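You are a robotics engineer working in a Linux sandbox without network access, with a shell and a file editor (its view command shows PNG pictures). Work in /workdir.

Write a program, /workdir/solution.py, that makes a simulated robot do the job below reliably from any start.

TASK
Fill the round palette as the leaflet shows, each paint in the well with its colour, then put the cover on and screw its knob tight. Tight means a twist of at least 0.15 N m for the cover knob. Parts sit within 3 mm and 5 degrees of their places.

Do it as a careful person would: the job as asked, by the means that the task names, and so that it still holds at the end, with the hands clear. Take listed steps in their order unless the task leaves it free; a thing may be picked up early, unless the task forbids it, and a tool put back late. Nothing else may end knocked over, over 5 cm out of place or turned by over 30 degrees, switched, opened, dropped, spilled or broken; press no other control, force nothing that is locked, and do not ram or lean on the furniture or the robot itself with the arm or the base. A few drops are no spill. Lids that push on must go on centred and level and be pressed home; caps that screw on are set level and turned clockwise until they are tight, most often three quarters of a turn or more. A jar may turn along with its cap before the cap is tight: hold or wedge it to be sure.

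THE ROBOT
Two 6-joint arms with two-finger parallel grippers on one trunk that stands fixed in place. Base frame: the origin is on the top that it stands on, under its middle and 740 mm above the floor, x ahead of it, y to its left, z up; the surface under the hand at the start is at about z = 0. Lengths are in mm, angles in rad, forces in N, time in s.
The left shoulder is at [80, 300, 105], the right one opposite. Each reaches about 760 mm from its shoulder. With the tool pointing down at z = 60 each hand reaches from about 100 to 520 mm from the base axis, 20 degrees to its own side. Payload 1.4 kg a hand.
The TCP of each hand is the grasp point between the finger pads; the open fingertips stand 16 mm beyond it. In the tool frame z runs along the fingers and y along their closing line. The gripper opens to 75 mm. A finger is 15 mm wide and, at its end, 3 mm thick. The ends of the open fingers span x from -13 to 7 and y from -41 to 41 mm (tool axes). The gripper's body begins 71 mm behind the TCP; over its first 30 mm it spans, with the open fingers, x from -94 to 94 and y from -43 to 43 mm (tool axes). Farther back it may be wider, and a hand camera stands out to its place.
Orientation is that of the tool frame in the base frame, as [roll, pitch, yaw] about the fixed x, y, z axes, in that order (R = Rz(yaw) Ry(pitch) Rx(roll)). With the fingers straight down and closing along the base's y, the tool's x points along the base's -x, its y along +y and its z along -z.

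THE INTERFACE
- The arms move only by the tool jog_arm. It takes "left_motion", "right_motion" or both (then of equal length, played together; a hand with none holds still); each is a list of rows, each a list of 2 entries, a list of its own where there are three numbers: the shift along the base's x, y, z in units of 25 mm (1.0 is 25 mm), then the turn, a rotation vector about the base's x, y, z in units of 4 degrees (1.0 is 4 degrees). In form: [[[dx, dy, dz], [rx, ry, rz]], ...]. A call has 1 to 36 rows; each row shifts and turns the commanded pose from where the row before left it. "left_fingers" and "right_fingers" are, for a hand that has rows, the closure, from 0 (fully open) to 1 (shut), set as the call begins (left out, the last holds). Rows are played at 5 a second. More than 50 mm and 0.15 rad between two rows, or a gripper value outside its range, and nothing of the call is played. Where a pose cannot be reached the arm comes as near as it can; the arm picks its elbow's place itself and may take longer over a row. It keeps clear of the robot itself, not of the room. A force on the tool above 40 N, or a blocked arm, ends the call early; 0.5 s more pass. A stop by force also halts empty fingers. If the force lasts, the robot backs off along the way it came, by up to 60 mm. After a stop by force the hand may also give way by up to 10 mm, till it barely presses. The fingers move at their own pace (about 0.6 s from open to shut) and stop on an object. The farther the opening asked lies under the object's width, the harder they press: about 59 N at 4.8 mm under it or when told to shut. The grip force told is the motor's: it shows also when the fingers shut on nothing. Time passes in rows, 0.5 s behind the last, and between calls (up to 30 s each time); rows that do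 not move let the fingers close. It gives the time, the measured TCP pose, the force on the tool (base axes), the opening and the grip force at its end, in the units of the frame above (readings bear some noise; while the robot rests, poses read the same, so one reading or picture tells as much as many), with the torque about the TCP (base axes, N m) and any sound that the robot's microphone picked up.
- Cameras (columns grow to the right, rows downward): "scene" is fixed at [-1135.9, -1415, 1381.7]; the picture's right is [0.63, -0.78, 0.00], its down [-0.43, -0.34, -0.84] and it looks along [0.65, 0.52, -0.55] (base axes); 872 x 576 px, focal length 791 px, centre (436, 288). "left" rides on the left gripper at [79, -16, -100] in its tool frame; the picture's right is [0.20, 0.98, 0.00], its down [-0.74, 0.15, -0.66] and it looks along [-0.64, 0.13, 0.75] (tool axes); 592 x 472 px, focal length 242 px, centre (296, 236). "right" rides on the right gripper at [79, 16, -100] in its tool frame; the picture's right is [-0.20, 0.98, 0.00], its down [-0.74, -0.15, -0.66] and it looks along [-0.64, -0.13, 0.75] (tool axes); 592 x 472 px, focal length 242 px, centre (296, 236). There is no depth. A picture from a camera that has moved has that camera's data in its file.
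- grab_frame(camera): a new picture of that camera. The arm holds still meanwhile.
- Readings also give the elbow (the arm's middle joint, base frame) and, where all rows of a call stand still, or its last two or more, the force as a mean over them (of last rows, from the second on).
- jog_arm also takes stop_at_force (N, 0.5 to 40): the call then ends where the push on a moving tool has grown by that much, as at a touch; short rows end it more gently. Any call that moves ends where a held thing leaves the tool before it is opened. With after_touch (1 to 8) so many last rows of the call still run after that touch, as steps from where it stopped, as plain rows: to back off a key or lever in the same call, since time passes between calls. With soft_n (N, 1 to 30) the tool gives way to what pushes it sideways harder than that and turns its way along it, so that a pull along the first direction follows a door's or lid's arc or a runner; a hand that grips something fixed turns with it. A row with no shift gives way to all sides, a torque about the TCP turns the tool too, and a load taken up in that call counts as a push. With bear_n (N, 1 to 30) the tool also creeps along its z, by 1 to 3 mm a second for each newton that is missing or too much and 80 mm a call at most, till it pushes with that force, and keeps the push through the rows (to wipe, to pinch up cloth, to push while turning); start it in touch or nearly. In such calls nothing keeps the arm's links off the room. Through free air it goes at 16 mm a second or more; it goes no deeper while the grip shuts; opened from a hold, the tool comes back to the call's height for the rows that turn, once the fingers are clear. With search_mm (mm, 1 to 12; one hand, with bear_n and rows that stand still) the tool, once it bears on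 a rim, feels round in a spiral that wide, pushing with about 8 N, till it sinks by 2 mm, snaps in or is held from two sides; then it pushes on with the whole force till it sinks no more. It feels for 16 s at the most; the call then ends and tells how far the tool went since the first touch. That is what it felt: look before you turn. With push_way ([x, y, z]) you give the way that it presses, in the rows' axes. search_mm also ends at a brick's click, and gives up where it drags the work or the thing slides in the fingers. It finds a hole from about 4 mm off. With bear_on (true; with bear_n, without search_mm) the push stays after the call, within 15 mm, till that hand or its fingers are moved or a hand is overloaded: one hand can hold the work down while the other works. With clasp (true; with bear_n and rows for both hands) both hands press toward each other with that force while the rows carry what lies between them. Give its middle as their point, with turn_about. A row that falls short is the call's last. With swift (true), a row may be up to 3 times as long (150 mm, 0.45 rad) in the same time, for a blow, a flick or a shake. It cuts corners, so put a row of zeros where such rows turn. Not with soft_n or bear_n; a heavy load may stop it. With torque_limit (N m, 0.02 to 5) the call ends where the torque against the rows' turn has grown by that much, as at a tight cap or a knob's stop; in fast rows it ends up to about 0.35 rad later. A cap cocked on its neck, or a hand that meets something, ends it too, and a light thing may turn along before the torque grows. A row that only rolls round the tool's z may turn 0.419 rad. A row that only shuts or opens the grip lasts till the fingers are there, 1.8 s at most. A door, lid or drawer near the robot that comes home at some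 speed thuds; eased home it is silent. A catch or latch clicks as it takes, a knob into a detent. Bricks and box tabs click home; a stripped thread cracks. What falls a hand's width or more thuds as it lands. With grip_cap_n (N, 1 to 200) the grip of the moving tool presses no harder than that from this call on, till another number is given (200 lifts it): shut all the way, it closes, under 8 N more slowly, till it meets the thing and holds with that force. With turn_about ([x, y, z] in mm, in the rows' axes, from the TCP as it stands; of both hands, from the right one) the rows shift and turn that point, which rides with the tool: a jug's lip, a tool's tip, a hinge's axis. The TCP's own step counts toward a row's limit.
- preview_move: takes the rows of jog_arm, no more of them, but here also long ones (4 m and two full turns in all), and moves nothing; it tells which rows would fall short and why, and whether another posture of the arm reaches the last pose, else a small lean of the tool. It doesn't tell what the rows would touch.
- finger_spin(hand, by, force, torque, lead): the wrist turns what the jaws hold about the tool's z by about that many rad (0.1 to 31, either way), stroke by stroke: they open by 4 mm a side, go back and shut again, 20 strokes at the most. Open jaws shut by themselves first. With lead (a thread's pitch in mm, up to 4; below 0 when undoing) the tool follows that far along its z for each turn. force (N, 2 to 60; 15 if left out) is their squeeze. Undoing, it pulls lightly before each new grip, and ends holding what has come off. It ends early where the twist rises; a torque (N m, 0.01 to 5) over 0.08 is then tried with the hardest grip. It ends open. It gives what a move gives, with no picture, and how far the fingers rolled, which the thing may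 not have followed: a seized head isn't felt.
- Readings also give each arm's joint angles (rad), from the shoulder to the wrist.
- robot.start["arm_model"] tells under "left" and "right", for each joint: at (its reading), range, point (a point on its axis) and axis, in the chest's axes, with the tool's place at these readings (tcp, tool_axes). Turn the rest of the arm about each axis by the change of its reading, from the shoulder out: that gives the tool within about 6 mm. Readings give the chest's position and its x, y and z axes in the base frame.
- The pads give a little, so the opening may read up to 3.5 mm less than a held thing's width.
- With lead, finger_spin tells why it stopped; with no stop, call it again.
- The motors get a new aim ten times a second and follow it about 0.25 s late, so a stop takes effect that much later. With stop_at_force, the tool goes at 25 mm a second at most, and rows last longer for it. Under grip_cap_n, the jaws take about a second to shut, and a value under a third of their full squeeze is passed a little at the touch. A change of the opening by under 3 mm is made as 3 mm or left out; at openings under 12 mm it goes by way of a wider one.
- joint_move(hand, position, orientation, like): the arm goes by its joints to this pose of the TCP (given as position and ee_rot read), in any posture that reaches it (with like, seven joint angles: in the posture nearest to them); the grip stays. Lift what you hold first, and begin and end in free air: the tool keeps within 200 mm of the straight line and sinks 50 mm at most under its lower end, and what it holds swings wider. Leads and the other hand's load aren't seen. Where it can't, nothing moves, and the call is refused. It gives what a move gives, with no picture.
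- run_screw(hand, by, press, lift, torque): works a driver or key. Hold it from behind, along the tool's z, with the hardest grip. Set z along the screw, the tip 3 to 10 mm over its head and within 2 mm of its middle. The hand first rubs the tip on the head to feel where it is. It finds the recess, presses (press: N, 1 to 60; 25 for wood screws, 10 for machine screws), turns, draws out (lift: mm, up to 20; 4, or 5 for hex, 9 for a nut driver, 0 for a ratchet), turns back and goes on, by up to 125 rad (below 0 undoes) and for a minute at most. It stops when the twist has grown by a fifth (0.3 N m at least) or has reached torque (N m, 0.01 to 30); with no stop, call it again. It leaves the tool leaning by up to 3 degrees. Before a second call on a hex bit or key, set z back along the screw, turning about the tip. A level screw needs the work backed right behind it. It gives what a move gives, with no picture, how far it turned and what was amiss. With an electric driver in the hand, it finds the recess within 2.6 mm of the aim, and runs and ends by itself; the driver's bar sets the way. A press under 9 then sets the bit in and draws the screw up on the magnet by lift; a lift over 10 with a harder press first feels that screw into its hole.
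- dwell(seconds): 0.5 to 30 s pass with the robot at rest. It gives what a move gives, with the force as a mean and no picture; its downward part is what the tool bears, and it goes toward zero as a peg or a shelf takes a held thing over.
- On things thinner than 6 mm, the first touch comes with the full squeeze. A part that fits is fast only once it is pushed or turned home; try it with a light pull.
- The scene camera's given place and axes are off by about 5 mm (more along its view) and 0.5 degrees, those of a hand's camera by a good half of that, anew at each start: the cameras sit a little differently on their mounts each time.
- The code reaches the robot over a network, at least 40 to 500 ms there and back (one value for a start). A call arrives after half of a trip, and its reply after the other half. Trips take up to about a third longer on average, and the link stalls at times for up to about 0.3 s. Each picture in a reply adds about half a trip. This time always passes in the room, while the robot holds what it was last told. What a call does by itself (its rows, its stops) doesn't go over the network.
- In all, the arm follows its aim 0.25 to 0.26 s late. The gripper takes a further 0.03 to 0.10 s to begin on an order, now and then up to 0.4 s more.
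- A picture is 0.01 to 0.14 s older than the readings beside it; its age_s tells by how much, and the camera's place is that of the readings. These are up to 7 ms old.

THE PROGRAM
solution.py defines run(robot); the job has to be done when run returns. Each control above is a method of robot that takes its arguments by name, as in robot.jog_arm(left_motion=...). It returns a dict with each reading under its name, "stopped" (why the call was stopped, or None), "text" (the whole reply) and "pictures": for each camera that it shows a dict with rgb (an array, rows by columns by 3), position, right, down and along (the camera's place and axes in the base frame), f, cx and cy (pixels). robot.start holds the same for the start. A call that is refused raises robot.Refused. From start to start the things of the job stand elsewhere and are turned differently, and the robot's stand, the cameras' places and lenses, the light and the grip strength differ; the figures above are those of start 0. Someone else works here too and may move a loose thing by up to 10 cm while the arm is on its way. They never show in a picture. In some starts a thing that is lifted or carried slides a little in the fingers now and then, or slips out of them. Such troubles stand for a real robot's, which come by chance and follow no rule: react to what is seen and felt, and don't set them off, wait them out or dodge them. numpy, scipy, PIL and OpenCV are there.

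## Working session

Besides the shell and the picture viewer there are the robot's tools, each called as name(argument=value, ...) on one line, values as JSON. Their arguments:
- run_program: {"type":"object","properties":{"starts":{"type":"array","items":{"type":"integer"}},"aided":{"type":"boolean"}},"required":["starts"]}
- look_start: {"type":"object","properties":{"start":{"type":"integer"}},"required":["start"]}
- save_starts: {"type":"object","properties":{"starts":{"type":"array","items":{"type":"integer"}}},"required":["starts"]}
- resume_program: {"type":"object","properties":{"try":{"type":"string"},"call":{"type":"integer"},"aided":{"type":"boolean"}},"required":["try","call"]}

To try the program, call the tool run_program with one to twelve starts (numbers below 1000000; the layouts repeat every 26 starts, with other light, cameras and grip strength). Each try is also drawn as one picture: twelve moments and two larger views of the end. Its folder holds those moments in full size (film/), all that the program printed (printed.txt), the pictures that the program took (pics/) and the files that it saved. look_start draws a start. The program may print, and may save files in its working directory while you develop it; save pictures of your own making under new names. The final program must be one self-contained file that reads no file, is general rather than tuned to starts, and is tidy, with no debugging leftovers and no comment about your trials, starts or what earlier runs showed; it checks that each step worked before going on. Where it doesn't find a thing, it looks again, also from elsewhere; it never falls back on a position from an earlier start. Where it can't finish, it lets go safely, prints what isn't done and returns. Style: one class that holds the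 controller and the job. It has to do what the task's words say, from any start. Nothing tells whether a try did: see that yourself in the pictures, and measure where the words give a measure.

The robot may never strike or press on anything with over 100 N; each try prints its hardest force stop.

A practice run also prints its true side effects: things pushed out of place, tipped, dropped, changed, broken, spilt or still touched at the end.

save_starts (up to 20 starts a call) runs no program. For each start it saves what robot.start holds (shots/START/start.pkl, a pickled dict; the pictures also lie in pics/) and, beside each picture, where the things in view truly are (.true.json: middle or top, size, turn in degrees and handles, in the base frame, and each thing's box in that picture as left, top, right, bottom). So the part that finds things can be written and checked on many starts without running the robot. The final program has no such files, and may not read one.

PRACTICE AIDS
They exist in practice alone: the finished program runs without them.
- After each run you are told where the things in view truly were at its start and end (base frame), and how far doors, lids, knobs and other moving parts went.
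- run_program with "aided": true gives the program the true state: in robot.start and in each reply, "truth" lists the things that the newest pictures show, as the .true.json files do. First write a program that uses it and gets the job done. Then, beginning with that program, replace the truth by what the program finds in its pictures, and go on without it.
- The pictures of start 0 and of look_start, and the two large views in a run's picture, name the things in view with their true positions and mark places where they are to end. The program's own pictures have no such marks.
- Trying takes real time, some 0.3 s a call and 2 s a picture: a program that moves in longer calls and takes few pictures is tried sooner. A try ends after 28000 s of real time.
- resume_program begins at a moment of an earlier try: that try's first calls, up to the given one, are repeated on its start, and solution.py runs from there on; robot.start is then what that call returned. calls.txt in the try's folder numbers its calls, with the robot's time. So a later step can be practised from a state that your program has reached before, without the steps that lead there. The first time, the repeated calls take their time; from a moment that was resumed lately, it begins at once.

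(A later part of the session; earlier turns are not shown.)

```bash
cd /workdir && ls && wc -l src/*.py && cat build.sh mk.sh ed.py && cat src/a_head.py
```

```text
__pycache__
build.sh
core.py
dev0.py
dev1.py
dev10.py
dev11.py
dev12.py
dev13.py
dev14.py
dev15.py
dev16.py
dev17.py
dev18.py
dev19.py
dev2.py
dev20.py
dev21.py
dev22.py
dev23.py
dev24.py
dev25.py
dev26.py
dev27.py
dev28.py
dev29.py
dev3.py
dev30.py
dev31.py
dev32.py
dev33.py
dev34.py
dev35.py
dev36.py
dev37.py
dev38.py
dev39.py
dev4.py
dev40.py
dev41.py
dev42.py
dev43.py
dev44.py
dev45.py
dev5.py
dev6.py
dev7.py
dev8.py
dev9.py
devlib.py
ed.py
kin.py
mk.sh
mont.py
pics
runs
shots
solution.py
src
start0
tmp
   347 src/a_head.py
   206 src/b_model.py
   443 src/c_see.py
   142 src/d_move.py
   170 src/e_plan.py
   225 src/f_job.py
    79 src/g_knob.py
    66 src/h_main.py
    77 src/z_dev.py
    23 src/z_exp1.py
    29 src/z_exp2.py
    13 src/z_exp3.py
    11 src/z_exp4.py
    11 src/z_exp5.py
    44 src/z_exp6.py
    19 src/z_exp7.py
    33 src/z_exp8.py
     6 src/z_full.py
  1944 total
#!/bin/bash
cd /workdir; cat src/[a-y]_*.py > core.py
#!/bin/bash
cd /workdir; ./build.sh; cat core.py src/z_dev.py src/z_$1.py > solution.py; python3 -c "import solution"
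def sub(f,a,b,cnt=1):
    s=open('src/'+f).read(); assert s.count(a)>=1,(f,a); open('src/'+f,'w').write(s.replace(a,b,cnt))
def cut(f,start,end,new):
    s=open('src/'+f).read(); i=s.index(start); j=s.index(end,i) if end else len(s); open('src/'+f,'w').write(s[:i]+new+s[j:])
"""Fill the colour-wheel palette, put its cover on and screw the knob tight.

Every part is found by fitting its outline to the pictures of the hand cameras.  A Kalman filter
over these fits calibrates both arms while they work.  The right hand does all the fitting and
aligns each part with its seat in one and the same picture; parts beyond its reach, or lying the
wrong way round for its wrist, are first set down on a free spot.  Lengths are in mm.
"""
import contextlib
import itertools
from types import SimpleNamespace

import cv2
import numpy as np
from scipy.spatial.transform import Rotation

DEG = np.pi / 180
HANDS = ("left", "right")

# The parts, in the leaflet's order, with the bearing of their seats on the palette.
POTS = {"black": 60, "grey": 300, "brown": 180}
PANS = {"pink": 225, "red": 270, "orange": 315, "yellow": 0,
        "green": 45, "teal": 90, "blue": 135, "purple": 180}
PARTS = [*POTS, *PANS, "cover", "knob"]
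THINGS = ["palette", *PARTS]

# Paints in a white-balanced picture: hue, its tolerance, least saturation, colour against white.
PAINTS = {"pink": (330, 15, 0.22, (1.0, 0.54, 0.77)), "red": (0, 9, 0.35, (0.76, 0.24, 0.24)),
          "orange": (18, 8, 0.5, (0.94, 0.44, 0.22)), "yellow": (47, 8, 0.56, (0.95, 0.78, 0.17)),
          "green": (110, 28, 0.25, (0.31, 0.62, 0.25)), "teal": (183, 20, 0.28, (0.2, 0.67, 0.69)),
          "blue": (227, 19, 0.3, (0.25, 0.36, 0.74)), "purple": (272, 22, 0.25, (0.4, 0.24, 0.58))}

# The palette.
PALETTE_RADIUS, RIM_Z, FLOOR_Z, POST_Z = 113.0, 20.8, 12.0, 70.0
WELL_RADIUS, RING_RADIUS, DAB_RADII = 74.0, 28.54, (75.2, 100.65)

# The leaflet stands against the back wall and leans back from its front edge.
LEAFLET_WIDTH, LEAFLET_DEPTH, LEAFLET_LEAN = 420.0, 193.0, 35 * DEG

# Each kind of thing: height, width between the fingers, where it is gripped, radius of its footprint.
HEIGHT = {"pan": 20.0, "pot": 20.0, "cover": 37.0, "knob": 17.0}
WIDTH = {"pan": 38.8, "pot": 27.0, "cover": 30.0, "knob": 32.0, "palette": 8.0}
TIPS_ABOVE_FOOT = {"pan": 10.5, "pot": 10.5, "cover": 23.0, "knob": 5.0, "palette": 61.0}
RADIUS = {"pan": 41.0, "pot": 13.5, "cover": 111.0, "knob": 16.0, "palette": PALETTE_RADIUS}

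# The round things as obstacles: the radius and the top of each of their discs.
DISCS = {"pot": [(13.5, 20)], "knob": [(16, 17)], "cover": [(111, 19), (15, 37)],
         "palette": [(PALETTE_RADIUS, RIM_Z - 3), (9, POST_Z)]}

# How high the hand waits above a grip, and how much wider than the part it opens.
HOVER, SLACK = 36.0, 17.0

# The height of a part's foot where it enters its seat, and how far it then sinks.
MOUTH_Z = {"pan": RIM_Z, "pot": RIM_Z, "cover": POST_Z - 17, "knob": POST_Z}
SINK = {"pan": 9.0, "pot": 9.0, "cover": 9.0, "knob": 4.5}

# The knob's thread, and the twist in N m that it is given beyond the wrist's own friction.
PITCH, TWIST = 1.25, 0.3

# The arms: joint angles are counted from the posture with the upper arm up and the tool down.
UPPER_ARM, FOREARM, WRIST, SHOULDER = 264.0, np.array([245.0, 0, 60]), 74.0, 20.0
TCP_FROM_WRIST = np.array([44.0, 0, 166.3])
TOOL_DOWN = np.diag([-1.0, 1, -1, 1])
OPEN_WIDTH, TIP_Z = 75.0, 15.0
FRICTION_BAND = np.array([6, 12, 10, 9, 9, 7]) * 1e-3
JOINT_PLAY = np.array([1.4, 0.6, 0.35, 1.2, 0.5, 0.35]) * 1e-3
JOINT_DRIFT = np.array([0.14, 0.22, 0.16, 0.14, 0.28, 0.16]) * DEG
JOINT_LIMITS = np.array([[-2.5, -1.4, -1.4, -3.0, -1.4, -2.0], [2.5, 2.0, 1.44, -0.07, 1.4, 2.0]])
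ARM_STATES = 16

# Balls that fill the right hand and its camera's line of sight: place in the tool's frame, radius.
HAND_BALLS = np.array([[70, 12, -93, 26], [-65, 0, -72, 48], [-20, 0, -60, 46], [40, 8, -35, 12]])

# Places to look from: hand, and the wrist's swing, radius, height, lean and roll.
LOOKOUTS = [
    ("right", 25, 300, 190, 0, 0), ("right", -25, 250, 190, 0, 0), ("right", 35, 250, 190, 0, -50),
    ("right", 35, 160, 190, 0, -100), ("right", -40, 200, 240, 15, -50), ("right", -10, 300, 240, 15, 0),
    ("right", 95, 160, 190, 0, 100), ("right", 5, 300, 240, 15, 100), ("right", -25, 300, 190, 15, 100),
    ("right", -100, 160, 240, 15, -50),
    ("left", 35, 250, 240, 15, 0), ("left", 35, 300, 240, 15, -100), ("left", 20, 300, 190, 0, 100),
    ("left", 50, 250, 190, 15, 100), ("left", 80, 200, 240, 15, 50), ("left", 5, 300, 190, 0, -50),
    ("left", 35, 160, 190, 0, -100)]
REST = (-8, 240, 185, 0, 0)


def kind_of(name):
    return "pan" if name in PANS else "pot" if name in POTS else name


def title_of(name):
    return f"the {name} {kind_of(name)}" if kind_of(name) != name else f"the {name}"


def frame(position=(0, 0, 0), turn=(0, 0, 0)):
    """A 4 x 4 pose from a position and a rotation vector."""
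    pose = np.eye(4)
    pose[:3, :3] = cv2.Rodrigues(np.array(turn, float))[0]
    pose[:3, 3] = position
    return pose


def upright(x, y, z=0.0, yaw=0.0):
    return frame((x, y, z), (0, 0, yaw))


def inverse(pose):
    return np.linalg.inv(pose)


def carry(pose, points):
    return np.asarray(points, float) @ pose[:3, :3].T + pose[:3, 3]


def nudged(pose, step):
    """The pose turned about its own origin by step[:3] and shifted by step[3:], in outer axes."""
    moved = frame(turn=step[:3]) @ pose
    moved[:3, 3] = pose[:3, 3] + step[3:]
    return moved


def raised(pose, height):
    return frame((0, 0, height)) @ pose


def difference(pose, origin):
    """The step that nudges origin into pose."""
    turn = Rotation.from_matrix(pose[:3, :3] @ origin[:3, :3].T).as_rotvec()
    return np.r_[turn, pose[:3, 3] - origin[:3, 3]]


def yaw_of(pose):
    return np.arctan2(pose[1, 0] - pose[0, 1], pose[0, 0] + pose[1, 1])


def lean_of(pose):
    return np.arccos(np.clip(pose[2, 2], -1, 1))


def wrapped(angle):
    return (angle + np.pi) % (2 * np.pi) - np.pi


def length(vector):
    return np.linalg.norm(vector, axis=-1)


def unit(vector):
    return vector / np.maximum(length(vector), 1e-9)[..., None]


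def spokes(count):
    """Level unit vectors, evenly spread."""
    angle = np.arange(count) * 2 * np.pi / count
    return np.stack([np.cos(angle), np.sin(angle), 0 * angle], 1)


def grid(reach, step):
    """Level offsets on a square grid."""
    ticks = np.arange(-reach, reach + 1e-6, step)
    return np.stack(np.broadcast_arrays(ticks[:, None], ticks, 0.0), -1).reshape(-1, 3)


def seat_of(name):
    """Where a part belongs, in the palette's frame."""
    if name in PANS:
        return upright(0, 0, FLOOR_Z, PANS[name] * DEG) @ upright(WELL_RADIUS, 0)
    if name in POTS:
        return upright(0, 0, FLOOR_Z, POTS[name] * DEG) @ upright(RING_RADIUS, 0)
    return upright(0, 0, RIM_Z + (HEIGHT["cover"] if name == "knob" else 0))


# An outline is an array of edge samples.  Each has four vectors: its place, the edge's
# direction, the way to its brighter side, and the side from which it shows (zero: any side).

def line(start, end, count, bright, shows=(0, 0, 0)):
    start, end = np.array(start, float), np.array(end, float)
    places = start + (end - start) * np.linspace(0.1, 0.9, count)[:, None]
    return np.stack(np.broadcast_arrays(places, unit(end - start), bright, shows), 1)


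def circle(centre, radius, count, bright, shows=0):
    out = spokes(count)
    return np.stack([centre + radius * out, np.cross([0, 0, 1], out), bright * out, shows * out], 1)


def placed(pose, outline):
    moved = outline @ pose[:3, :3].T
    moved[:, 0] += pose[:3, 3]
    return moved


def trapezoid(inset, z):
    """The corners of a pan, clockwise from above, drawn in by inset."""
    def corner(x, side):
        half = (WELL_RADIUS + x) * np.tan(np.pi / 8) - (2.45 + inset) / np.cos(np.pi / 8)
        return x, side * half, z
    x = WIDTH["pan"] / 2 - inset
    return np.array([corner(x, 1), corner(x, -1), corner(-x, -1), corner(-x, 1)])


def polygon(corners, spacing, shows=0):
    """The sides of a level clockwise polygon that is darker than what surrounds it."""
    sides = []
    for start, end in zip(corners, np.roll(corners, -1, 0)):
        out = unit(np.cross([0, 0, 1], end - start))
        sides.append(line(start, end, round(length(end - start) / spacing), out, shows * out))
    return np.concatenate(sides)


def palette_outline():
    edges = [circle([0, 0, RIM_Z], PALETTE_RADIUS, 160, -1)]
    for name in PANS:
        well = seat_of(name)
        edges.append(placed(well, polygon(trapezoid(-0.58, RIM_Z - FLOOR_Z), 5)))
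        edges.append(placed(well, line((-24.1, -20, RIM_Z - FLOOR_Z), (-24.1, 20, RIM_Z - FLOOR_Z),
                                       8, (1, 0, 0))))
    for name in POTS:
        centre = np.r_[seat_of(name)[:2, 3], RIM_Z]
        edges += [circle(centre, 14.08, 20, 1), circle(centre, 17.12, 20, -1)]
    return np.concatenate(edges)


def finger_outline(side):
    """The silhouette of the end of a wide open finger, in the tool's frame."""
    y = side * OPEN_WIDTH / 2
    return np.concatenate([
        line((7, y + side * 2.39, 13), (7, y + side * 5.24, -3), 10, (0, side, 0)),
        line((-10.39, y, 9), (-28.38, y, -16), 10, (0, -side, 0)),
        line((6, y + side * 0.5, 14.66), (6, y + side * 2, 14.66), 3, (0, 0, 1))])


OUTLINES = {
    "fingers": np.concatenate([finger_outline(-1), finger_outline(1)]),
    "palette": palette_outline(),
    "pan": np.concatenate([polygon(trapezoid(1.96, 20), 2.5, 1), polygon(trapezoid(1.96, 18.5), 2.5, -1)]),
    "pot": circle([0, 0, 20], 11.94, 60, 1),
    "cover": np.concatenate([circle([0, 0, 37], 4.75, 30, 1), circle([0, 0, 37], 14.75, 40, 0, -1),
                             circle([0, 0, 17.2], 14.9, 40, 0, 1), circle([0, 0, 16.6], 110.7, 48, -1, -1)]),
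    "knob": np.concatenate([circle([0, 0, 17], 4.2, 20, 1), circle([0, 0, 16.1], 15.7, 48, 1, -1),
                            circle([0, 0, 2.6], 15.6, 48, 1, 1)]),
}

# Between the fingers, the far side of a pot's paint is lost in the shade.
HELD_OUTLINES = {**OUTLINES, "pot": np.concatenate([
    circle([0, 0, 20], 11.94, 60, 1, 1), circle([0, 0, 20], 13.5, 40, 0, -1), circle([0, 0, 0], 13.5, 40, 0, 1)])}


def cylinder(radius, bottom, top):
    rim = radius * spokes(16)
    return np.concatenate([rim + [0, 0, bottom], rim + [0, 0, top]])


# Convex hulls of what hides other things.
HULLS = {"pan": np.concatenate([trapezoid(0, 0), trapezoid(0, 20)]), "pot": cylinder(13.5, 0, 20),
         "cover": cylinder(15, 17, 37), "knob": cylinder(16, 0, 17), "palette": cylinder(4, 6, POST_Z)}

# Sections through a finger, from its tip to its root: z, the two ends in x, thickness.
FINGER = [(15, -6, 7, 2.5), (-4, -20, 8, 7), (-35, -42, 10, 21), (-58, -68, 12, 36), (-72, -94, 14, 40)]


def gripper_hulls(width):
    """Convex pieces of the gripper with its fingers width apart, in the tool's frame."""
    hulls = [np.array(list(itertools.product((-94, 2), (-50, 50), (-62, -100))), float)]
    for side in (-1, 1):
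        rings = [[(x, side * (width / 2 + y), z) for x in (back, front) for y in (0, thick)]
                 for z, back, front, thick in FINGER]
        hulls += [np.array(low + high, float) for low, high in zip(rings, rings[1:])]
    return hulls


def gripper_points(width):
    """Points all over the gripper and its camera, in the tool's frame."""
    hulls = gripper_hulls(width)
    return np.concatenate([(hull[:, None] + hull)[np.triu_indices(len(hull))] / 2 for hull in hulls]
                          + [cylinder(34, -130, -90) + [75, 0, 0]])


OPEN_GRIPPER = gripper_points(60)


def clearing_z(name):
    """How high a part's foot has to be to come over its seat."""
    return 43.0 if name in PANS else POST_Z + 10


def hold_of(name, turn, tilt=0.0, sway=0.0):
    """The tool's pose in the frame of a thing that it grips."""
    low = (tilt or sway) and name not in ("cover", "palette")
    tips = 7.5 if low else TIPS_ABOVE_FOOT[kind_of(name)]
    return upright(0, 0, tips, turn) @ TOOL_DOWN @ frame(turn=(sway, tilt, 0)) @ frame((0, 0, -TIP_Z))


PAN_SIDES = polygon(trapezoid(0, 0), 40)


def gap_to(name, pose, points):
    """How far points lie from a thing at pose."""
    local = carry(inverse(pose), points)
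    if name in PANS:
        outside = (local @ PAN_SIDES[:, 2].T - (PAN_SIDES[:, 0] * PAN_SIDES[:, 2]).sum(1)).max(-1)
        layers = [(outside, HEIGHT["pan"])]
    else:
        layers = [(length(local[..., :2]) - radius, top) for radius, top in DISCS[kind_of(name)]]
    return np.min([np.hypot(outside.clip(0), (local[..., 2] - top).clip(0)) for outside, top in layers], 0)


def project(view, points):
    """Pixels of points in the base frame; those behind the camera land outside the picture."""
    local = (points - view.pose[:3, 3]) @ view.pose[:3, :3]
    return view.focal * local[..., :2] / np.maximum(local[..., 2:], 5.0) + view.centre


def cast(view, pixels, z):
    """Where the rays through these pixels meet the level z."""
    flat = (np.asarray(pixels, float) - view.centre) / view.focal
    rays = np.concatenate([flat, np.ones_like(flat[..., :1])], -1) @ view.pose[:3, :3].T
    return view.pose[:3, 3] + rays * (z - view.pose[2, 3]) / np.minimum(rays[..., 2:], -0.05)


def sample(image, pixels):
    """Nearest values of an image at pixels; zero outside it."""
    column, row = np.moveaxis(np.floor(np.clip(pixels, -1, 9999)).astype(int), -1, 0)
    inside = (column >= 0) & (row >= 0) & (column < image.shape[1]) & (row < image.shape[0])
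    values = image[np.where(inside, row, 0), np.where(inside, column, 0)]
    values[~inside] = 0
    return values


def paint_mask(hsv, colour):
    hue, tolerance, saturation, _ = PAINTS[colour]
    off = np.abs((hsv[..., 0] - hue + 180) % 360 - 180)
    return (off < tolerance) & (hsv[..., 1] > saturation) & (hsv[..., 2] > 25)


def wood_mask(hsv):
    return (np.abs(hsv[..., 0] - 37) < 12) & (np.abs(hsv[..., 1] - 0.37) < 0.2) & (hsv[..., 2] > 25)


TABLE = (grid(500, 5) + [300, -100, 0]).reshape(201, 201, 3)


class Failure(Exception):
    """A step did not work out."""


class OutOfReach(Failure):
    """An arm can't get to where it has to."""
```

```bash
cd /workdir && cat src/b_model.py src/d_move.py
```

```text
class PaletteJob:
    """The controller of both arms, and the job that they do."""

    def __init__(self, robot):
        self.robot = robot
        self.readings = robot.start
        self.arms = {hand: self.new_arm(hand) for hand in HANDS}
        self.state = np.zeros(2 * ARM_STATES + 3 * len(THINGS))
        self.covariance = np.eye(len(self.state))
        self.known = {}         # name: its last seen pose in the base frame
        self.seated = []        # the parts that are in their seats
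        self.bare = np.zeros(TABLE.shape[:2], np.float32)   # over TABLE: above 0 wood, below 0 hidden
        self.leaflet = None     # the middle of its front edge
        self.tried = []         # the tool poses at which gripping or setting down came to nothing
        self.lost = set()       # the parts that have left the fingers and may lie on something
        self.working = None     # the hand that the other one has made way for
        for hand in HANDS:
            self.arms[hand].aim = self.arms[hand].looked_from = self.read_joints(hand)
            self.init_calibration(hand)

    def due(self):
        """The part whose turn it is."""
        return next((name for name in PARTS if name not in self.seated), None)

    def take_as_seated(self, name):
        self.seated.append(name)
        self.known.pop(name, None)
        self.lost.discard(name)

    def take_as_lost(self, name):
        self.known.pop(name, None)
        self.lost.add(name)

    # ------------------------------------------------------------ kinematics and calibration

    def new_arm(self, hand):
        picture = self.readings["pictures"][hand]
        camera = frame(picture["position"])
        camera[:3, :3] = Rotation.from_matrix(
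            np.stack([picture[axis] for axis in ("right", "down", "along")], 1)).as_matrix()
        foot = self.readings["arm_model"][hand]["point"][0]
        first = ARM_STATES * HANDS.index(hand)
        return SimpleNamespace(
            base=np.array([foot[0], foot[1], 0]) + self.readings["chest position"],
            mount=inverse(self.read_tool(hand)) @ camera, states=slice(first, first + ARM_STATES),
            aim=None, looked_from=None, held=None, grip=None, greys=[], levels=[])

    def read_tool(self, hand):
        turn = Rotation.from_euler("xyz", self.readings[hand + "_ee_rot"]).as_rotvec()
        return frame(self.readings[hand + "_position"], turn)

    def read_joints(self, hand):
        q = self.readings[hand + "_joint angles"]
        side = 1 if hand == "right" else -1
        joints = np.array([side * q[0], q[1], q[3] - np.pi / 2, q[4] - np.pi / 2,
                           side * (np.pi / 2 - q[5]), -side * q[6]])
        from_pose = self.solve(hand, self.read_tool(hand))
        if from_pose is None or np.abs(from_pose - joints).max() > 0.01:
            return joints
        return (joints + from_pose) / 2

    def chain(self, hand, joints):
        """The nominal tool pose at these joint angles, and a point and the axis of each joint."""
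        offsets = [self.arms[hand].base, (SHOULDER, 0, 0), (0, 0, UPPER_ARM), FOREARM,
                   (0, 0, -WRIST), (0, 0, 0)]
        pose, points, axes = np.eye(4), [], []
        for offset, index, angle in zip(offsets, (2, 1, 1, 1, 0, 2), joints):
            pose = pose @ frame(offset, np.eye(3)[index] * angle)
            points.append(pose[:3, 3])
            axes.append(pose[:3, index])
        return pose @ TOOL_DOWN @ frame(TCP_FROM_WRIST), np.array(points), np.array(axes)

    def posture_of(self, hand, tool):
        """The swing, radius and height of the wrist, and its pitch, sway and roll."""
        wrist = carry(tool, -TCP_FROM_WRIST) - self.arms[hand].base
        swing = np.arctan2(wrist[1], wrist[0])
        turn = upright(0, 0, 0, -swing) @ tool @ TOOL_DOWN
        return np.array([swing, length(wrist[:2]), wrist[2], np.arctan2(turn[0, 2], turn[2, 2]),
                         -np.arcsin(turn[1, 2]), np.arctan2(turn[1, 0], turn[1, 1])])

    def tool_of(self, hand, posture):
        swing, radius, height, pitch, sway, roll = posture
        return (upright(*self.arms[hand].base, swing) @ frame((radius, 0, height), (0, pitch, 0))
                @ frame(turn=(sway, 0, 0)) @ upright(0, 0, 0, roll) @ TOOL_DOWN @ frame(TCP_FROM_WRIST))

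    def solve(self, hand, tool):
        """The nominal joint angles for a tool pose, or None if it is too far away."""
        swing, radius, height, pitch, sway, roll = self.posture_of(hand, tool)
        x, z = radius - SHOULDER + WRIST * np.sin(pitch), height + WRIST * np.cos(pitch)
        span, forearm = np.hypot(x, z), length(FOREARM)
        if not 60 < span < UPPER_ARM + forearm - 1:
            return None
        shoulder = np.arctan2(x, z) - np.arccos(
            (UPPER_ARM ** 2 + span ** 2 - forearm ** 2) / (2 * UPPER_ARM * span))
        elbow = np.arccos((span ** 2 - UPPER_ARM ** 2 - forearm ** 2) / (2 * UPPER_ARM * forearm))
        elbow -= np.arctan2(FOREARM[0], FOREARM[2])
        return np.array([swing, shoulder, elbow, pitch - shoulder - elbow, sway, roll])

    def loads(self, hand, joints):
        """Roughly, the torque of the arm's own weight on each joint, in N m."""
        tool, points, axes = self.chain(hand, joints)
        centres = np.array([points[1:3].mean(0), points[2:4].mean(0), points[4] + 50 * tool[:3, 2]])
        weights = np.array([0.012, 0.010, 0.013])
        beyond = np.arange(6)[:, None] <= [1, 2, 5]
        torques = np.cross(centres - points[:, None], [0, 0, -1.0]) * (weights * beyond)[..., None]
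        return (torques.sum(1) * axes).sum(1)

    def joint_errors(self, hand, joints):
        """How far the true joint angles lie from those read: offsets, and sag under load."""
        values = self.state[self.arms[hand].states]
        return values[:6] + np.r_[0, values[6:10], 0] * self.loads(hand, joints)

    def tool_pose(self, hand):
        """Where the tool truly is, as far as the calibration tells."""
        joints = self.read_joints(hand)
        return self.chain(hand, joints + self.joint_errors(hand, joints))[0]

    def joints_for(self, hand, tool, margin=0.0):
        """The joint readings at which the tool truly has this pose; None if it is out of reach."""
        joints = self.solve(hand, tool)
        if joints is None:
            return None
        joints = joints - self.joint_errors(hand, joints)
        inside = (joints > JOINT_LIMITS[0] + margin) & (joints < JOINT_LIMITS[1] - margin)
        return joints if inside.all() else None

    def mount_of(self, hand):
        arm = self.arms[hand]
        return nudged(arm.mount, self.state[arm.states][10:])

    def sensitivity(self, hand, joints, point):
        """How a thing seen at point turns and shifts with each of the arm's calibration values."""
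        tool, points, axes = self.chain(hand, joints)
        camera = (tool @ self.arms[hand].mount)[:3, 3]
        by_joint = np.hstack([axes, np.cross(axes, point - points)])
        by_sag = (by_joint * self.loads(hand, joints)[:, None])[1:5]
        own = tool[:3, :3].T
        return np.vstack([by_joint, by_sag, np.hstack([own, np.cross(own, point - camera)]),
                          np.hstack([0 * own, own])]).T

    def init_calibration(self, hand):
        """The joints may read some degrees wrong, but so that the TCP is only some mm off."""
        states = self.arms[hand].states
        self.state[states][6:10] = [0.0008, 0.002, 0.009, 0.009]
        spread = np.r_[np.array([1, 1.5, 2, 3.5, 2, 3.5]) * DEG, 0.0008, 0.002, 0.004, 0.006,
                       [0.2 * DEG] * 3, [3.0] * 3]
        self.covariance[states, states] = np.diag(spread ** 2)
        joints = self.read_joints(hand)
        rows = np.zeros((3, len(self.state)))
        rows[:, states.start:states.start + 6] = self.sensitivity(
            hand, joints, self.read_tool(hand)[:3, 3])[3:, :6]
        self.learn(rows, np.zeros(3), np.eye(3) * 4.0 ** 2)

    def drift(self, hand, way):
        """The errors of the joints wander as the arm moves; way is in rad."""
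        offsets = self.arms[hand].states.start + np.arange(6)
        self.covariance[offsets, offsets] += JOINT_DRIFT ** 2 * way

    def learn(self, rows, residual, noise):
        """One Kalman update."""
        spread = rows @ self.covariance @ rows.T + noise
        gain = np.linalg.solve(spread, rows @ self.covariance).T
        self.state += gain @ residual
        self.covariance -= gain @ spread @ gain.T
        self.covariance = (self.covariance + self.covariance.T) / 2

    @staticmethod
    def states_of(name):
        first = 2 * ARM_STATES + 3 * THINGS.index(name)
        return slice(first, first + 3)

    def reset_place(self, name, pose):
        """Take a thing to lie roughly at pose, wherever it was before."""
        states = self.states_of(name)
        self.state[states] = [yaw_of(pose), pose[0, 3], pose[1, 3]]
        self.covariance[states, :] = self.covariance[:, states] = 0
        self.covariance[states, states] = np.diag([0.5, 30.0, 30.0]) ** 2

    def absorb(self, view, name, fit):
        """Learn from the sight of a thing.  Gives its pose, or None if it isn't flat on the table."""
        states, arm = self.states_of(name), self.arms[view.hand]
        by_arm = self.sensitivity(view.hand, view.joints, fit.pose[:3, 3])
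        rows = np.zeros((6, len(self.state)))
        rows[:, arm.states] = -by_arm
        rows[2:5, states] = np.eye(3)
        play = by_arm[:, :6] * JOINT_PLAY
        noise = fit.covariance + play @ play.T
        self.covariance[states, states] += np.diag([0.001, 0.1, 0.1]) ** 2
        for doubt in range(name not in self.known, 3 if name == "palette" else 2):
            if doubt:
                self.reset_place(name, fit.pose)
            if doubt == 2:
                self.drift(view.hand, 10)
            yaw, x, y = self.state[states]
            if kind_of(name) not in ("pan", "palette"):
                yaw = yaw_of(fit.pose)
            residual = difference(fit.pose, upright(x, y, 0, yaw))
            pull = np.linalg.solve(rows @ self.covariance @ rows.T + noise, residual)
            if residual @ pull < 30:
                self.learn(rows, residual, noise)
                before = view.pose
                self.pose_view(view)
                return view.pose @ inverse(before) @ nudged(fit.pose, -fit.covariance @ pull)
        return fit.pose if abs(fit.pose[2, 3]) < 5 and lean_of(fit.pose) < 4 * DEG else None

    # ------------------------------------------------------------ moving

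    def play(self, hand, path, opening=None, **options):
        """Run an arm through these joint readings, one a row."""
        arm = self.arms[hand]
        if opening is not None:
            options[hand + "_fingers"] = float(1 - opening / OPEN_WIDTH)
        for first in range(0, len(path), 36):
            knots = path[first:first + 36]
            self.readings = self.robot.jog_arm(**{hand + "_motion": self.rows(hand, knots)}, **options)
            arm.aim = knots[-1]
            if self.readings["stopped"] or "out of reach" in self.readings["text"]:
                arm.aim = self.read_joints(hand)
                if self.readings["stopped"]:
                    raise Failure(self.readings["stopped"])
                raise OutOfReach(f"the {hand} arm fell short")

    def steps(self, hand, knots):
        """The tool's turns and shifts from the present aim through these joint readings."""
        poses = [self.chain(hand, joints)[0] for joints in (self.arms[hand].aim, *knots)]
        return np.array([difference(end, start) for start, end in zip(poses, poses[1:])])

    def rows(self, hand, knots):
        return [[(step[3:] / 25).tolist(), (step[:3] / (4 * DEG)).tolist()] for step in self.steps(hand, knots)]

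    def paced(self, hand, knots, pace):
        """Rows from the present aim through these joint readings, at most pace apart."""
        steps, knots = self.steps(hand, knots), np.array([self.arms[hand].aim, *knots])
        rows = np.r_[0, np.cumsum(np.maximum(length(steps[:, 3:]) / pace, length(steps[:, :3]) / 0.13))]
        ticks = np.linspace(0, rows[-1], int(rows[-1]) + 2)[1:]
        return list(np.stack([np.interp(ticks, rows, column) for column in knots.T], 1))

    def body_gap(self, hand, joints):
        """Roughly, how far the hand stays from its arm's foot, the pole and the other arm at rest."""
        base, side = self.arms[hand].base, 1 if hand == "right" else -1
        balls = carry(self.chain(hand, joints)[0], HAND_BALLS[:, :3] * [1, side, 1])
        foot = balls - carry(upright(*base, joints[0]), [27, 0, 9])
        foot[:, 2] = foot[:, 2].clip(0)
        gaps = np.min([length(foot), length(balls[:, :2]), abs(base[1]) - 30 - side * balls[:, 1]], 0)
        return (gaps - 40 - HAND_BALLS[:, 3]).min()

    def leaflet_gap(self, points):
        """How far points stay from the leaflet and from the wall behind it."""
        if self.leaflet is None:
            return np.full(points.shape[:-1], np.inf)
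        x, y, z = np.moveaxis(points - self.leaflet, -1, 0)
        face = np.maximum(z * np.sin(LEAFLET_LEAN) - x * np.cos(LEAFLET_LEAN), np.abs(y) - LEAFLET_WIDTH / 2)
        return np.minimum(face, LEAFLET_DEPTH - x)

    def within_reach(self, hand, tool, gap=-np.inf):
        """The joint readings for a pose in free air, drawn in or leant out as far as it takes.

        The hand is also moved in or out until it keeps this gap to the robot and the leaflet."""
        posture = self.posture_of(hand, tool)
        for _ in range(150):
            tool = self.tool_of(hand, posture)
            joints = self.joints_for(hand, tool)
            if joints is None:
                posture[5] *= 0.998
                posture -= [0, 2, 0, 0, 0, 0] if posture[1] > 300 else [0, 1, 0, 0.008, 0, 0]
            elif posture[1] < 200 and self.body_gap(hand, joints) < gap:
                posture[1] += 2
            elif posture[1] > 260 and self.leaflet_gap(carry(tool, OPEN_GRIPPER)).min() < gap:
                posture[1] -= 2
            else:
                return joints
        raise OutOfReach(f"the {hand} arm can't reach where it has to")

    def aim_at(self, hand, tool):
        joints = self.joints_for(hand, tool)
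        if joints is None:
            raise OutOfReach(f"the {hand} arm can't reach where it has to")
        return joints

    @staticmethod
    def shaken(path, widths):
        """The path with a quick to and fro of so many friction bands, which frees the joints."""
        signs = (-1) ** np.arange(len(widths))
        return list(path + np.outer(signs * widths, FRICTION_BAND * [1, 1, -1, 1, 1, 1]))

    def settle(self, hand, tool, rows=14):
        """Go straight to a pose nearby, and come to rest exactly there."""
        arm, joints = self.arms[hand], self.aim_at(hand, tool)
        shake = self.shaken(joints, np.linspace(2.6, 0.4, rows))
        self.play(hand, self.paced(hand, [joints], 15) + shake + [joints])
        arm.aim = joints + 0.6 * (self.read_joints(hand) - joints)
        if length((self.tool_pose(hand) - tool)[:3, 3]) > 8:
            raise Failure("something is in the hand's way")

    def lift(self, hand, height):
        """Raise the tool straight up."""
        tool = self.tool_pose(hand)
        knots = [self.within_reach(hand, raised(tool, z)) for z in np.linspace(0, height, 6)[1:]]
        self.play(hand, self.paced(hand, knots, 12))

    def set_fingers(self, hand, opening):
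        self.play(hand, [self.arms[hand].aim] * 3, opening)

    def route(self, hand, goal):
        """Joint readings that lead to a pose in free air, over and round all that stands about."""
        arm = self.arms[hand]
        start, end = self.posture_of(hand, self.tool_pose(hand)), self.posture_of(hand, goal)
        postures = np.linspace(start, end, 41)
        swung = np.abs(postures[:, :1] - [start[0], end[0]])
        inward = postures[:, 0] * (1 if hand == "right" else -1)
        widest = np.interp(inward, np.array([60, 82]) * DEG, [330, 175])
        postures[:, 1] = np.minimum(postures[:, 1], ([start[1], end[1]] - 600 * swung).max(1).clip(widest))
        tools = np.array([self.tool_of(hand, posture) for posture in postures])
        underside = OPEN_GRIPPER
        if arm.held:
            underside = np.vstack([underside, carry(arm.grip, grid(RADIUS[kind_of(arm.held)] * 0.8, 8))])
        points = np.array([carry(tool, underside) for tool in tools])
        floor = np.full(points.shape[:2], POST_Z + 14)
        if arm.held and "palette" in self.known:
            floor[length(points[..., :2] - self.known["palette"][:2, 3]) > 35] = 48
        way = np.r_[0, np.cumsum(length(np.diff(tools[:, :2, 3], axis=0)) + abs(end[5] - start[5]))]
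        ends = np.minimum(way, way[-1] - way)
        heights = tools[:, 2, 3] + (floor - points[..., 2]).max(1)
        heights = (heights - np.abs(way - way[:, None])).max(1)
        heights = np.minimum(heights, np.minimum(tools[0, 2, 3] + 3 * way, tools[-1, 2, 3] + 3 * (way[-1] - way)))
        return [self.within_reach(hand, raised(tool, max(height - tool[2, 3], 0)), min(end - 15, 20))
                for tool, height, end in zip(tools, heights, ends)]

    def travel(self, hand, goal, opening=None):
        """Go to a pose in free air; from where the arm got to if it fell short on the way."""
        pace = 25 if self.arms[hand].held else 35
        with contextlib.suppress(OutOfReach):
            return self.play(hand, self.paced(hand, self.route(hand, goal), pace), opening)
        self.play(hand, self.paced(hand, self.route(hand, goal), pace), opening)

    def lookout(self, hand, swing, radius, height, lean, roll):
        """A pose high above the table.  Angles are in degrees, towards the other arm or outwards."""
        side = DEG if hand == "right" else -DEG
        return self.tool_of(hand, [side * swing, radius, height, -lean * DEG, 0, side * roll])

    def take_turn(self, hand):
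        """Get the other arm out of this one's way."""
        if self.working != hand:
            other = HANDS[1 - HANDS.index(hand)]
            self.travel(other, self.lookout(other, *REST))
            self.working = hand
```

```bash
cd /workdir && cat src/e_plan.py
```

```text
    # ------------------------------------------------------------ planning

    def leeway(self, hand, tool, rise=24):
        """How far a hand stays from the robot's body at a pose and above it, if the arm reaches both."""
        gaps = []
        for z in (0, rise):
            joints = self.joints_for(hand, raised(tool, z), 0.03)
            if joints is None:
                return -np.inf
            gaps.append(self.body_gap(hand, joints))
        return min(gaps)

    def can_work(self, hand, tool, rise=24):
        return self.leeway(hand, tool, rise) > 15

    def clear_of_robot(self, hand, tool):
        """Whether the controller lets the arm go to a pose, and some way round it."""
        if self.leeway(hand, tool) > 45:
            return True
        self.take_turn(hand)
        around = [frame(9 * out + [0, 0, z]) @ tool for z in (HOVER, 0) for out in spokes(6)]
        knots = self.route(hand, raised(tool, HOVER))[::2] + [self.within_reach(hand, pose) for pose in around]
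        reply = self.robot.preview_move(**{hand + "_motion": self.rows(hand, knots)})
        return f"{hand} hand would fall short" not in reply

    def gaps(self, name, points):
        """How far points stay from all things but the named one, the leaflet included."""
        things = dict(self.known)
        if "palette" in things and name != "palette":
            things.update({part: things["palette"] @ seat_of(part) for part in self.seated})
        things.pop(name, None)
        return np.min([self.leaflet_gap(points) - 8] + [gap_to(*thing, points) for thing in things.items()], 0)

    def room(self, name, tool):
        """How far the open gripper at this pose stays from the table and the things round a part."""
        points = carry(tool, gripper_points(WIDTH[kind_of(name)] + SLACK))
        return min(25.0, points[:, 2].min() + 10, self.gaps(name, points).min())

    def seat_turns(self, name, hold, palette):
        """The turns about its axis at which a part held so may be fitted, the best first."""
        if name in PANS:
            return [0.0]
        if name in POTS:
            yaws = np.array([0, 180, 12, -12, 168, 192]) * DEG
        else:
            swing = self.posture_of("right", palette @ hold_of(name, 0))[0]
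            yaws = swing - yaw_of(palette) + np.array([0, 30, -30, 60, -60, 90, -90]) * DEG
        return yaws - yaw_of(hold @ TOOL_DOWN)

    def seat_for(self, name, hold, shift=(0, 0, 0)):
        """The pose in the palette's frame at which the right hand can fit a part held so, or None."""
        tips = carry(hold, gripper_points(WIDTH[kind_of(name)]))[:, 2].min()
        if name != "cover" and (lean_of(hold @ TOOL_DOWN) > 7 * DEG or tips < TIPS_ABOVE_FOOT[kind_of(name)] - 3):
            return None
        palette, rise = frame(shift) @ self.known["palette"], clearing_z(name) - seat_of(name)[2, 3] - 5
        for turn in self.seat_turns(name, hold, palette):
            seat = seat_of(name) @ upright(0, 0, 0, turn)
            if self.can_work("right", palette @ seat @ hold, rise):
                return seat
        return None

    def reaches_seat(self, name, shift=(0, 0, 0)):
        """Whether the right hand can fit a part at all, with the palette shifted so."""
        return any(self.seat_for(name, hold_of(name, turn * DEG), shift) is not None for turn in (-90, 90))

    def misses(self, tool):
        """How often something was tried in vain at about this tool pose."""
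        return sum(length(difference(tool, tried) * [60, 60, 60, 1, 1, 1]) < 25 for tried in self.tried)

    def holds(self, hand, name, pose, slants):
        """The ways in which a hand can grip a part at pose, each with what it costs."""
        turns = np.array([-90, 90] if name in PANS else range(0, 360, 15)) * DEG
        found = []
        for turn, (tilt, sway) in itertools.product(turns, slants):
            hold = hold_of(name, turn, tilt * DEG, sway * DEG)
            tool = pose @ hold
            leeway = self.leeway(hand, tool)
            room = self.room(name, tool) if leeway > -12 else 0
            if room > 2:
                cost = abs(tilt) + 3 * abs(sway) + 4 * abs(self.posture_of(hand, tool)[5])
                cost += 150 / room + 2 * max(30 - leeway, 0)
                found.append((cost + 100 * self.misses(tool), hand, hold))
        return found

    def fitting_holds(self, name, pose):
        """The holds from which the right hand can go on to fit the part, the best first."""
        found = sorted(self.holds("right", name, pose, [(0, 0)]), key=lambda way: way[0])
        later = not self.reaches_seat(name)
        return (hold for cost, _, hold in found if cost < 100 and (later or self.seat_for(name, hold) is not None))

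    def slanted_holds(self, name):
        """All the ways in which either hand can grip a thing where it is, the best first."""
        sways = (0, -6, 6, -12, 12) if name in PANS else (0,)
        slants = list(itertools.product(range(-40, 41, 8), sways))
        ways = [way for hand in HANDS for way in self.holds(hand, name, self.known[name], slants)]
        return [way[1:] for way in sorted(ways, key=lambda way: way[0])[:60]]

    def is_free(self, name, pose, hold, gap):
        """Whether a part held so can be set down at pose, with this gap to all other things."""
        footprint = carry(pose, OUTLINES[kind_of(name)][::3, 0] * [1, 1, 0])
        return self.gaps(name, footprint).min() > gap + 3 and self.room(name, pose @ hold) > gap

    def free_spot(self, hand, name, hold):
        """Where a hand can set down a part held so, for the right hand to take and fit it; or None.

        A part whose turn has not come is only put out of the way."""
        spots = grid(300, 20) + [200, -160, 0]
        gaps = self.gaps(name, spots) - (20 if name in PANS else RADIUS[kind_of(name)])
        reach = length(spots[:, :2] - self.arms["right"].base[:2])
        way = length(spots - self.known[name][:3, 3])
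        usable = (gaps > 8) & (reach > 210) & (reach < 440) & (spots[:, 0] > 160)
        costs = 1200 / gaps.clip(1, 60) + np.abs(reach - 330) / 6 + way / 30 + (spots[:, 0] - 345).clip(0)
        if name != self.due():
            usable, costs = usable & (way > 80), costs + spots[:, 1] / 3
        for spot in spots[usable][np.argsort(costs[usable])]:
            poses = [upright(*spot, turn) for turn in np.arange(0, 360, 15) * DEG]
            poses = [pose for pose in poses if self.can_work(hand, pose @ hold)
                     and not self.misses(pose @ hold) and self.is_free(name, pose, hold, 6)]
            poses.sort(key=lambda pose: abs(self.posture_of(hand, pose @ hold)[5]))
            for pose in poses[:None if name in PANS else 1]:
                if all(next(self.fitting_holds(name, pose @ upright(0, 0, 0, turn)), None) is not None
                       for turn in (0, -0.15, 0.15)):
                    return pose
        return None

    def plan_grip(self, name):
        """Which hand can take a part and how, or None.  If it can be, so that it is fitted at once."""
        pose = self.known[name]
        for hold in itertools.islice(self.fitting_holds(name, pose), 8):
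            if self.clear_of_robot("right", pose @ hold):
                return "right", hold
        hopeless = []
        for hand, hold in self.slanted_holds(name):
            if hopeless.count(hand) < 6 and self.clear_of_robot(hand, pose @ hold):
                if self.free_spot(hand, name, hold) is not None:
                    return hand, hold
                hopeless.append(hand)
        return None

    def plan_fetch(self, name):
        """What to take next, with which hand and how: this part, or else one that is in its way."""
        way = self.plan_grip(name)
        if way:
            return name, *way
        others = [other for other in self.known if other not in (name, "palette")]
        for other in sorted(others, key=lambda other: length((self.known[other] - self.known[name])[:2, 3])):
            pose = self.known.pop(other)
            helps = self.plan_grip(name)
            self.known[other] = pose
            way = helps and self.plan_grip(other)
            if way:
                return other, *way
        raise Failure("there is no way to take it and bring it to its seat")

    def plan_slide(self):
        """The shortest free shift of the palette that brings its empty seats within reach.

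        Gives it with the hand and the hold on the post that can make it."""
        pose, rim = self.known["palette"], PALETTE_RADIUS * spokes(48)
        shifts, ways = grid(100, 10), self.slanted_holds("palette")
        for shift in shifts[np.argsort(length(shifts))]:
            swept = carry(pose, rim) + np.linspace(0.3, 1, 6)[:, None, None] * shift
            if self.gaps("palette", swept).min() > 0 and all(
                    self.reaches_seat(name, shift + slip) for name in PARTS if name not in self.seated
                    for slip in 8 * spokes(4)):
                for hand, hold in ways:
                    if self.can_work(hand, frame(shift) @ pose @ hold):
                        return hand, hold, shift
        raise Failure("the palette is out of reach")
```

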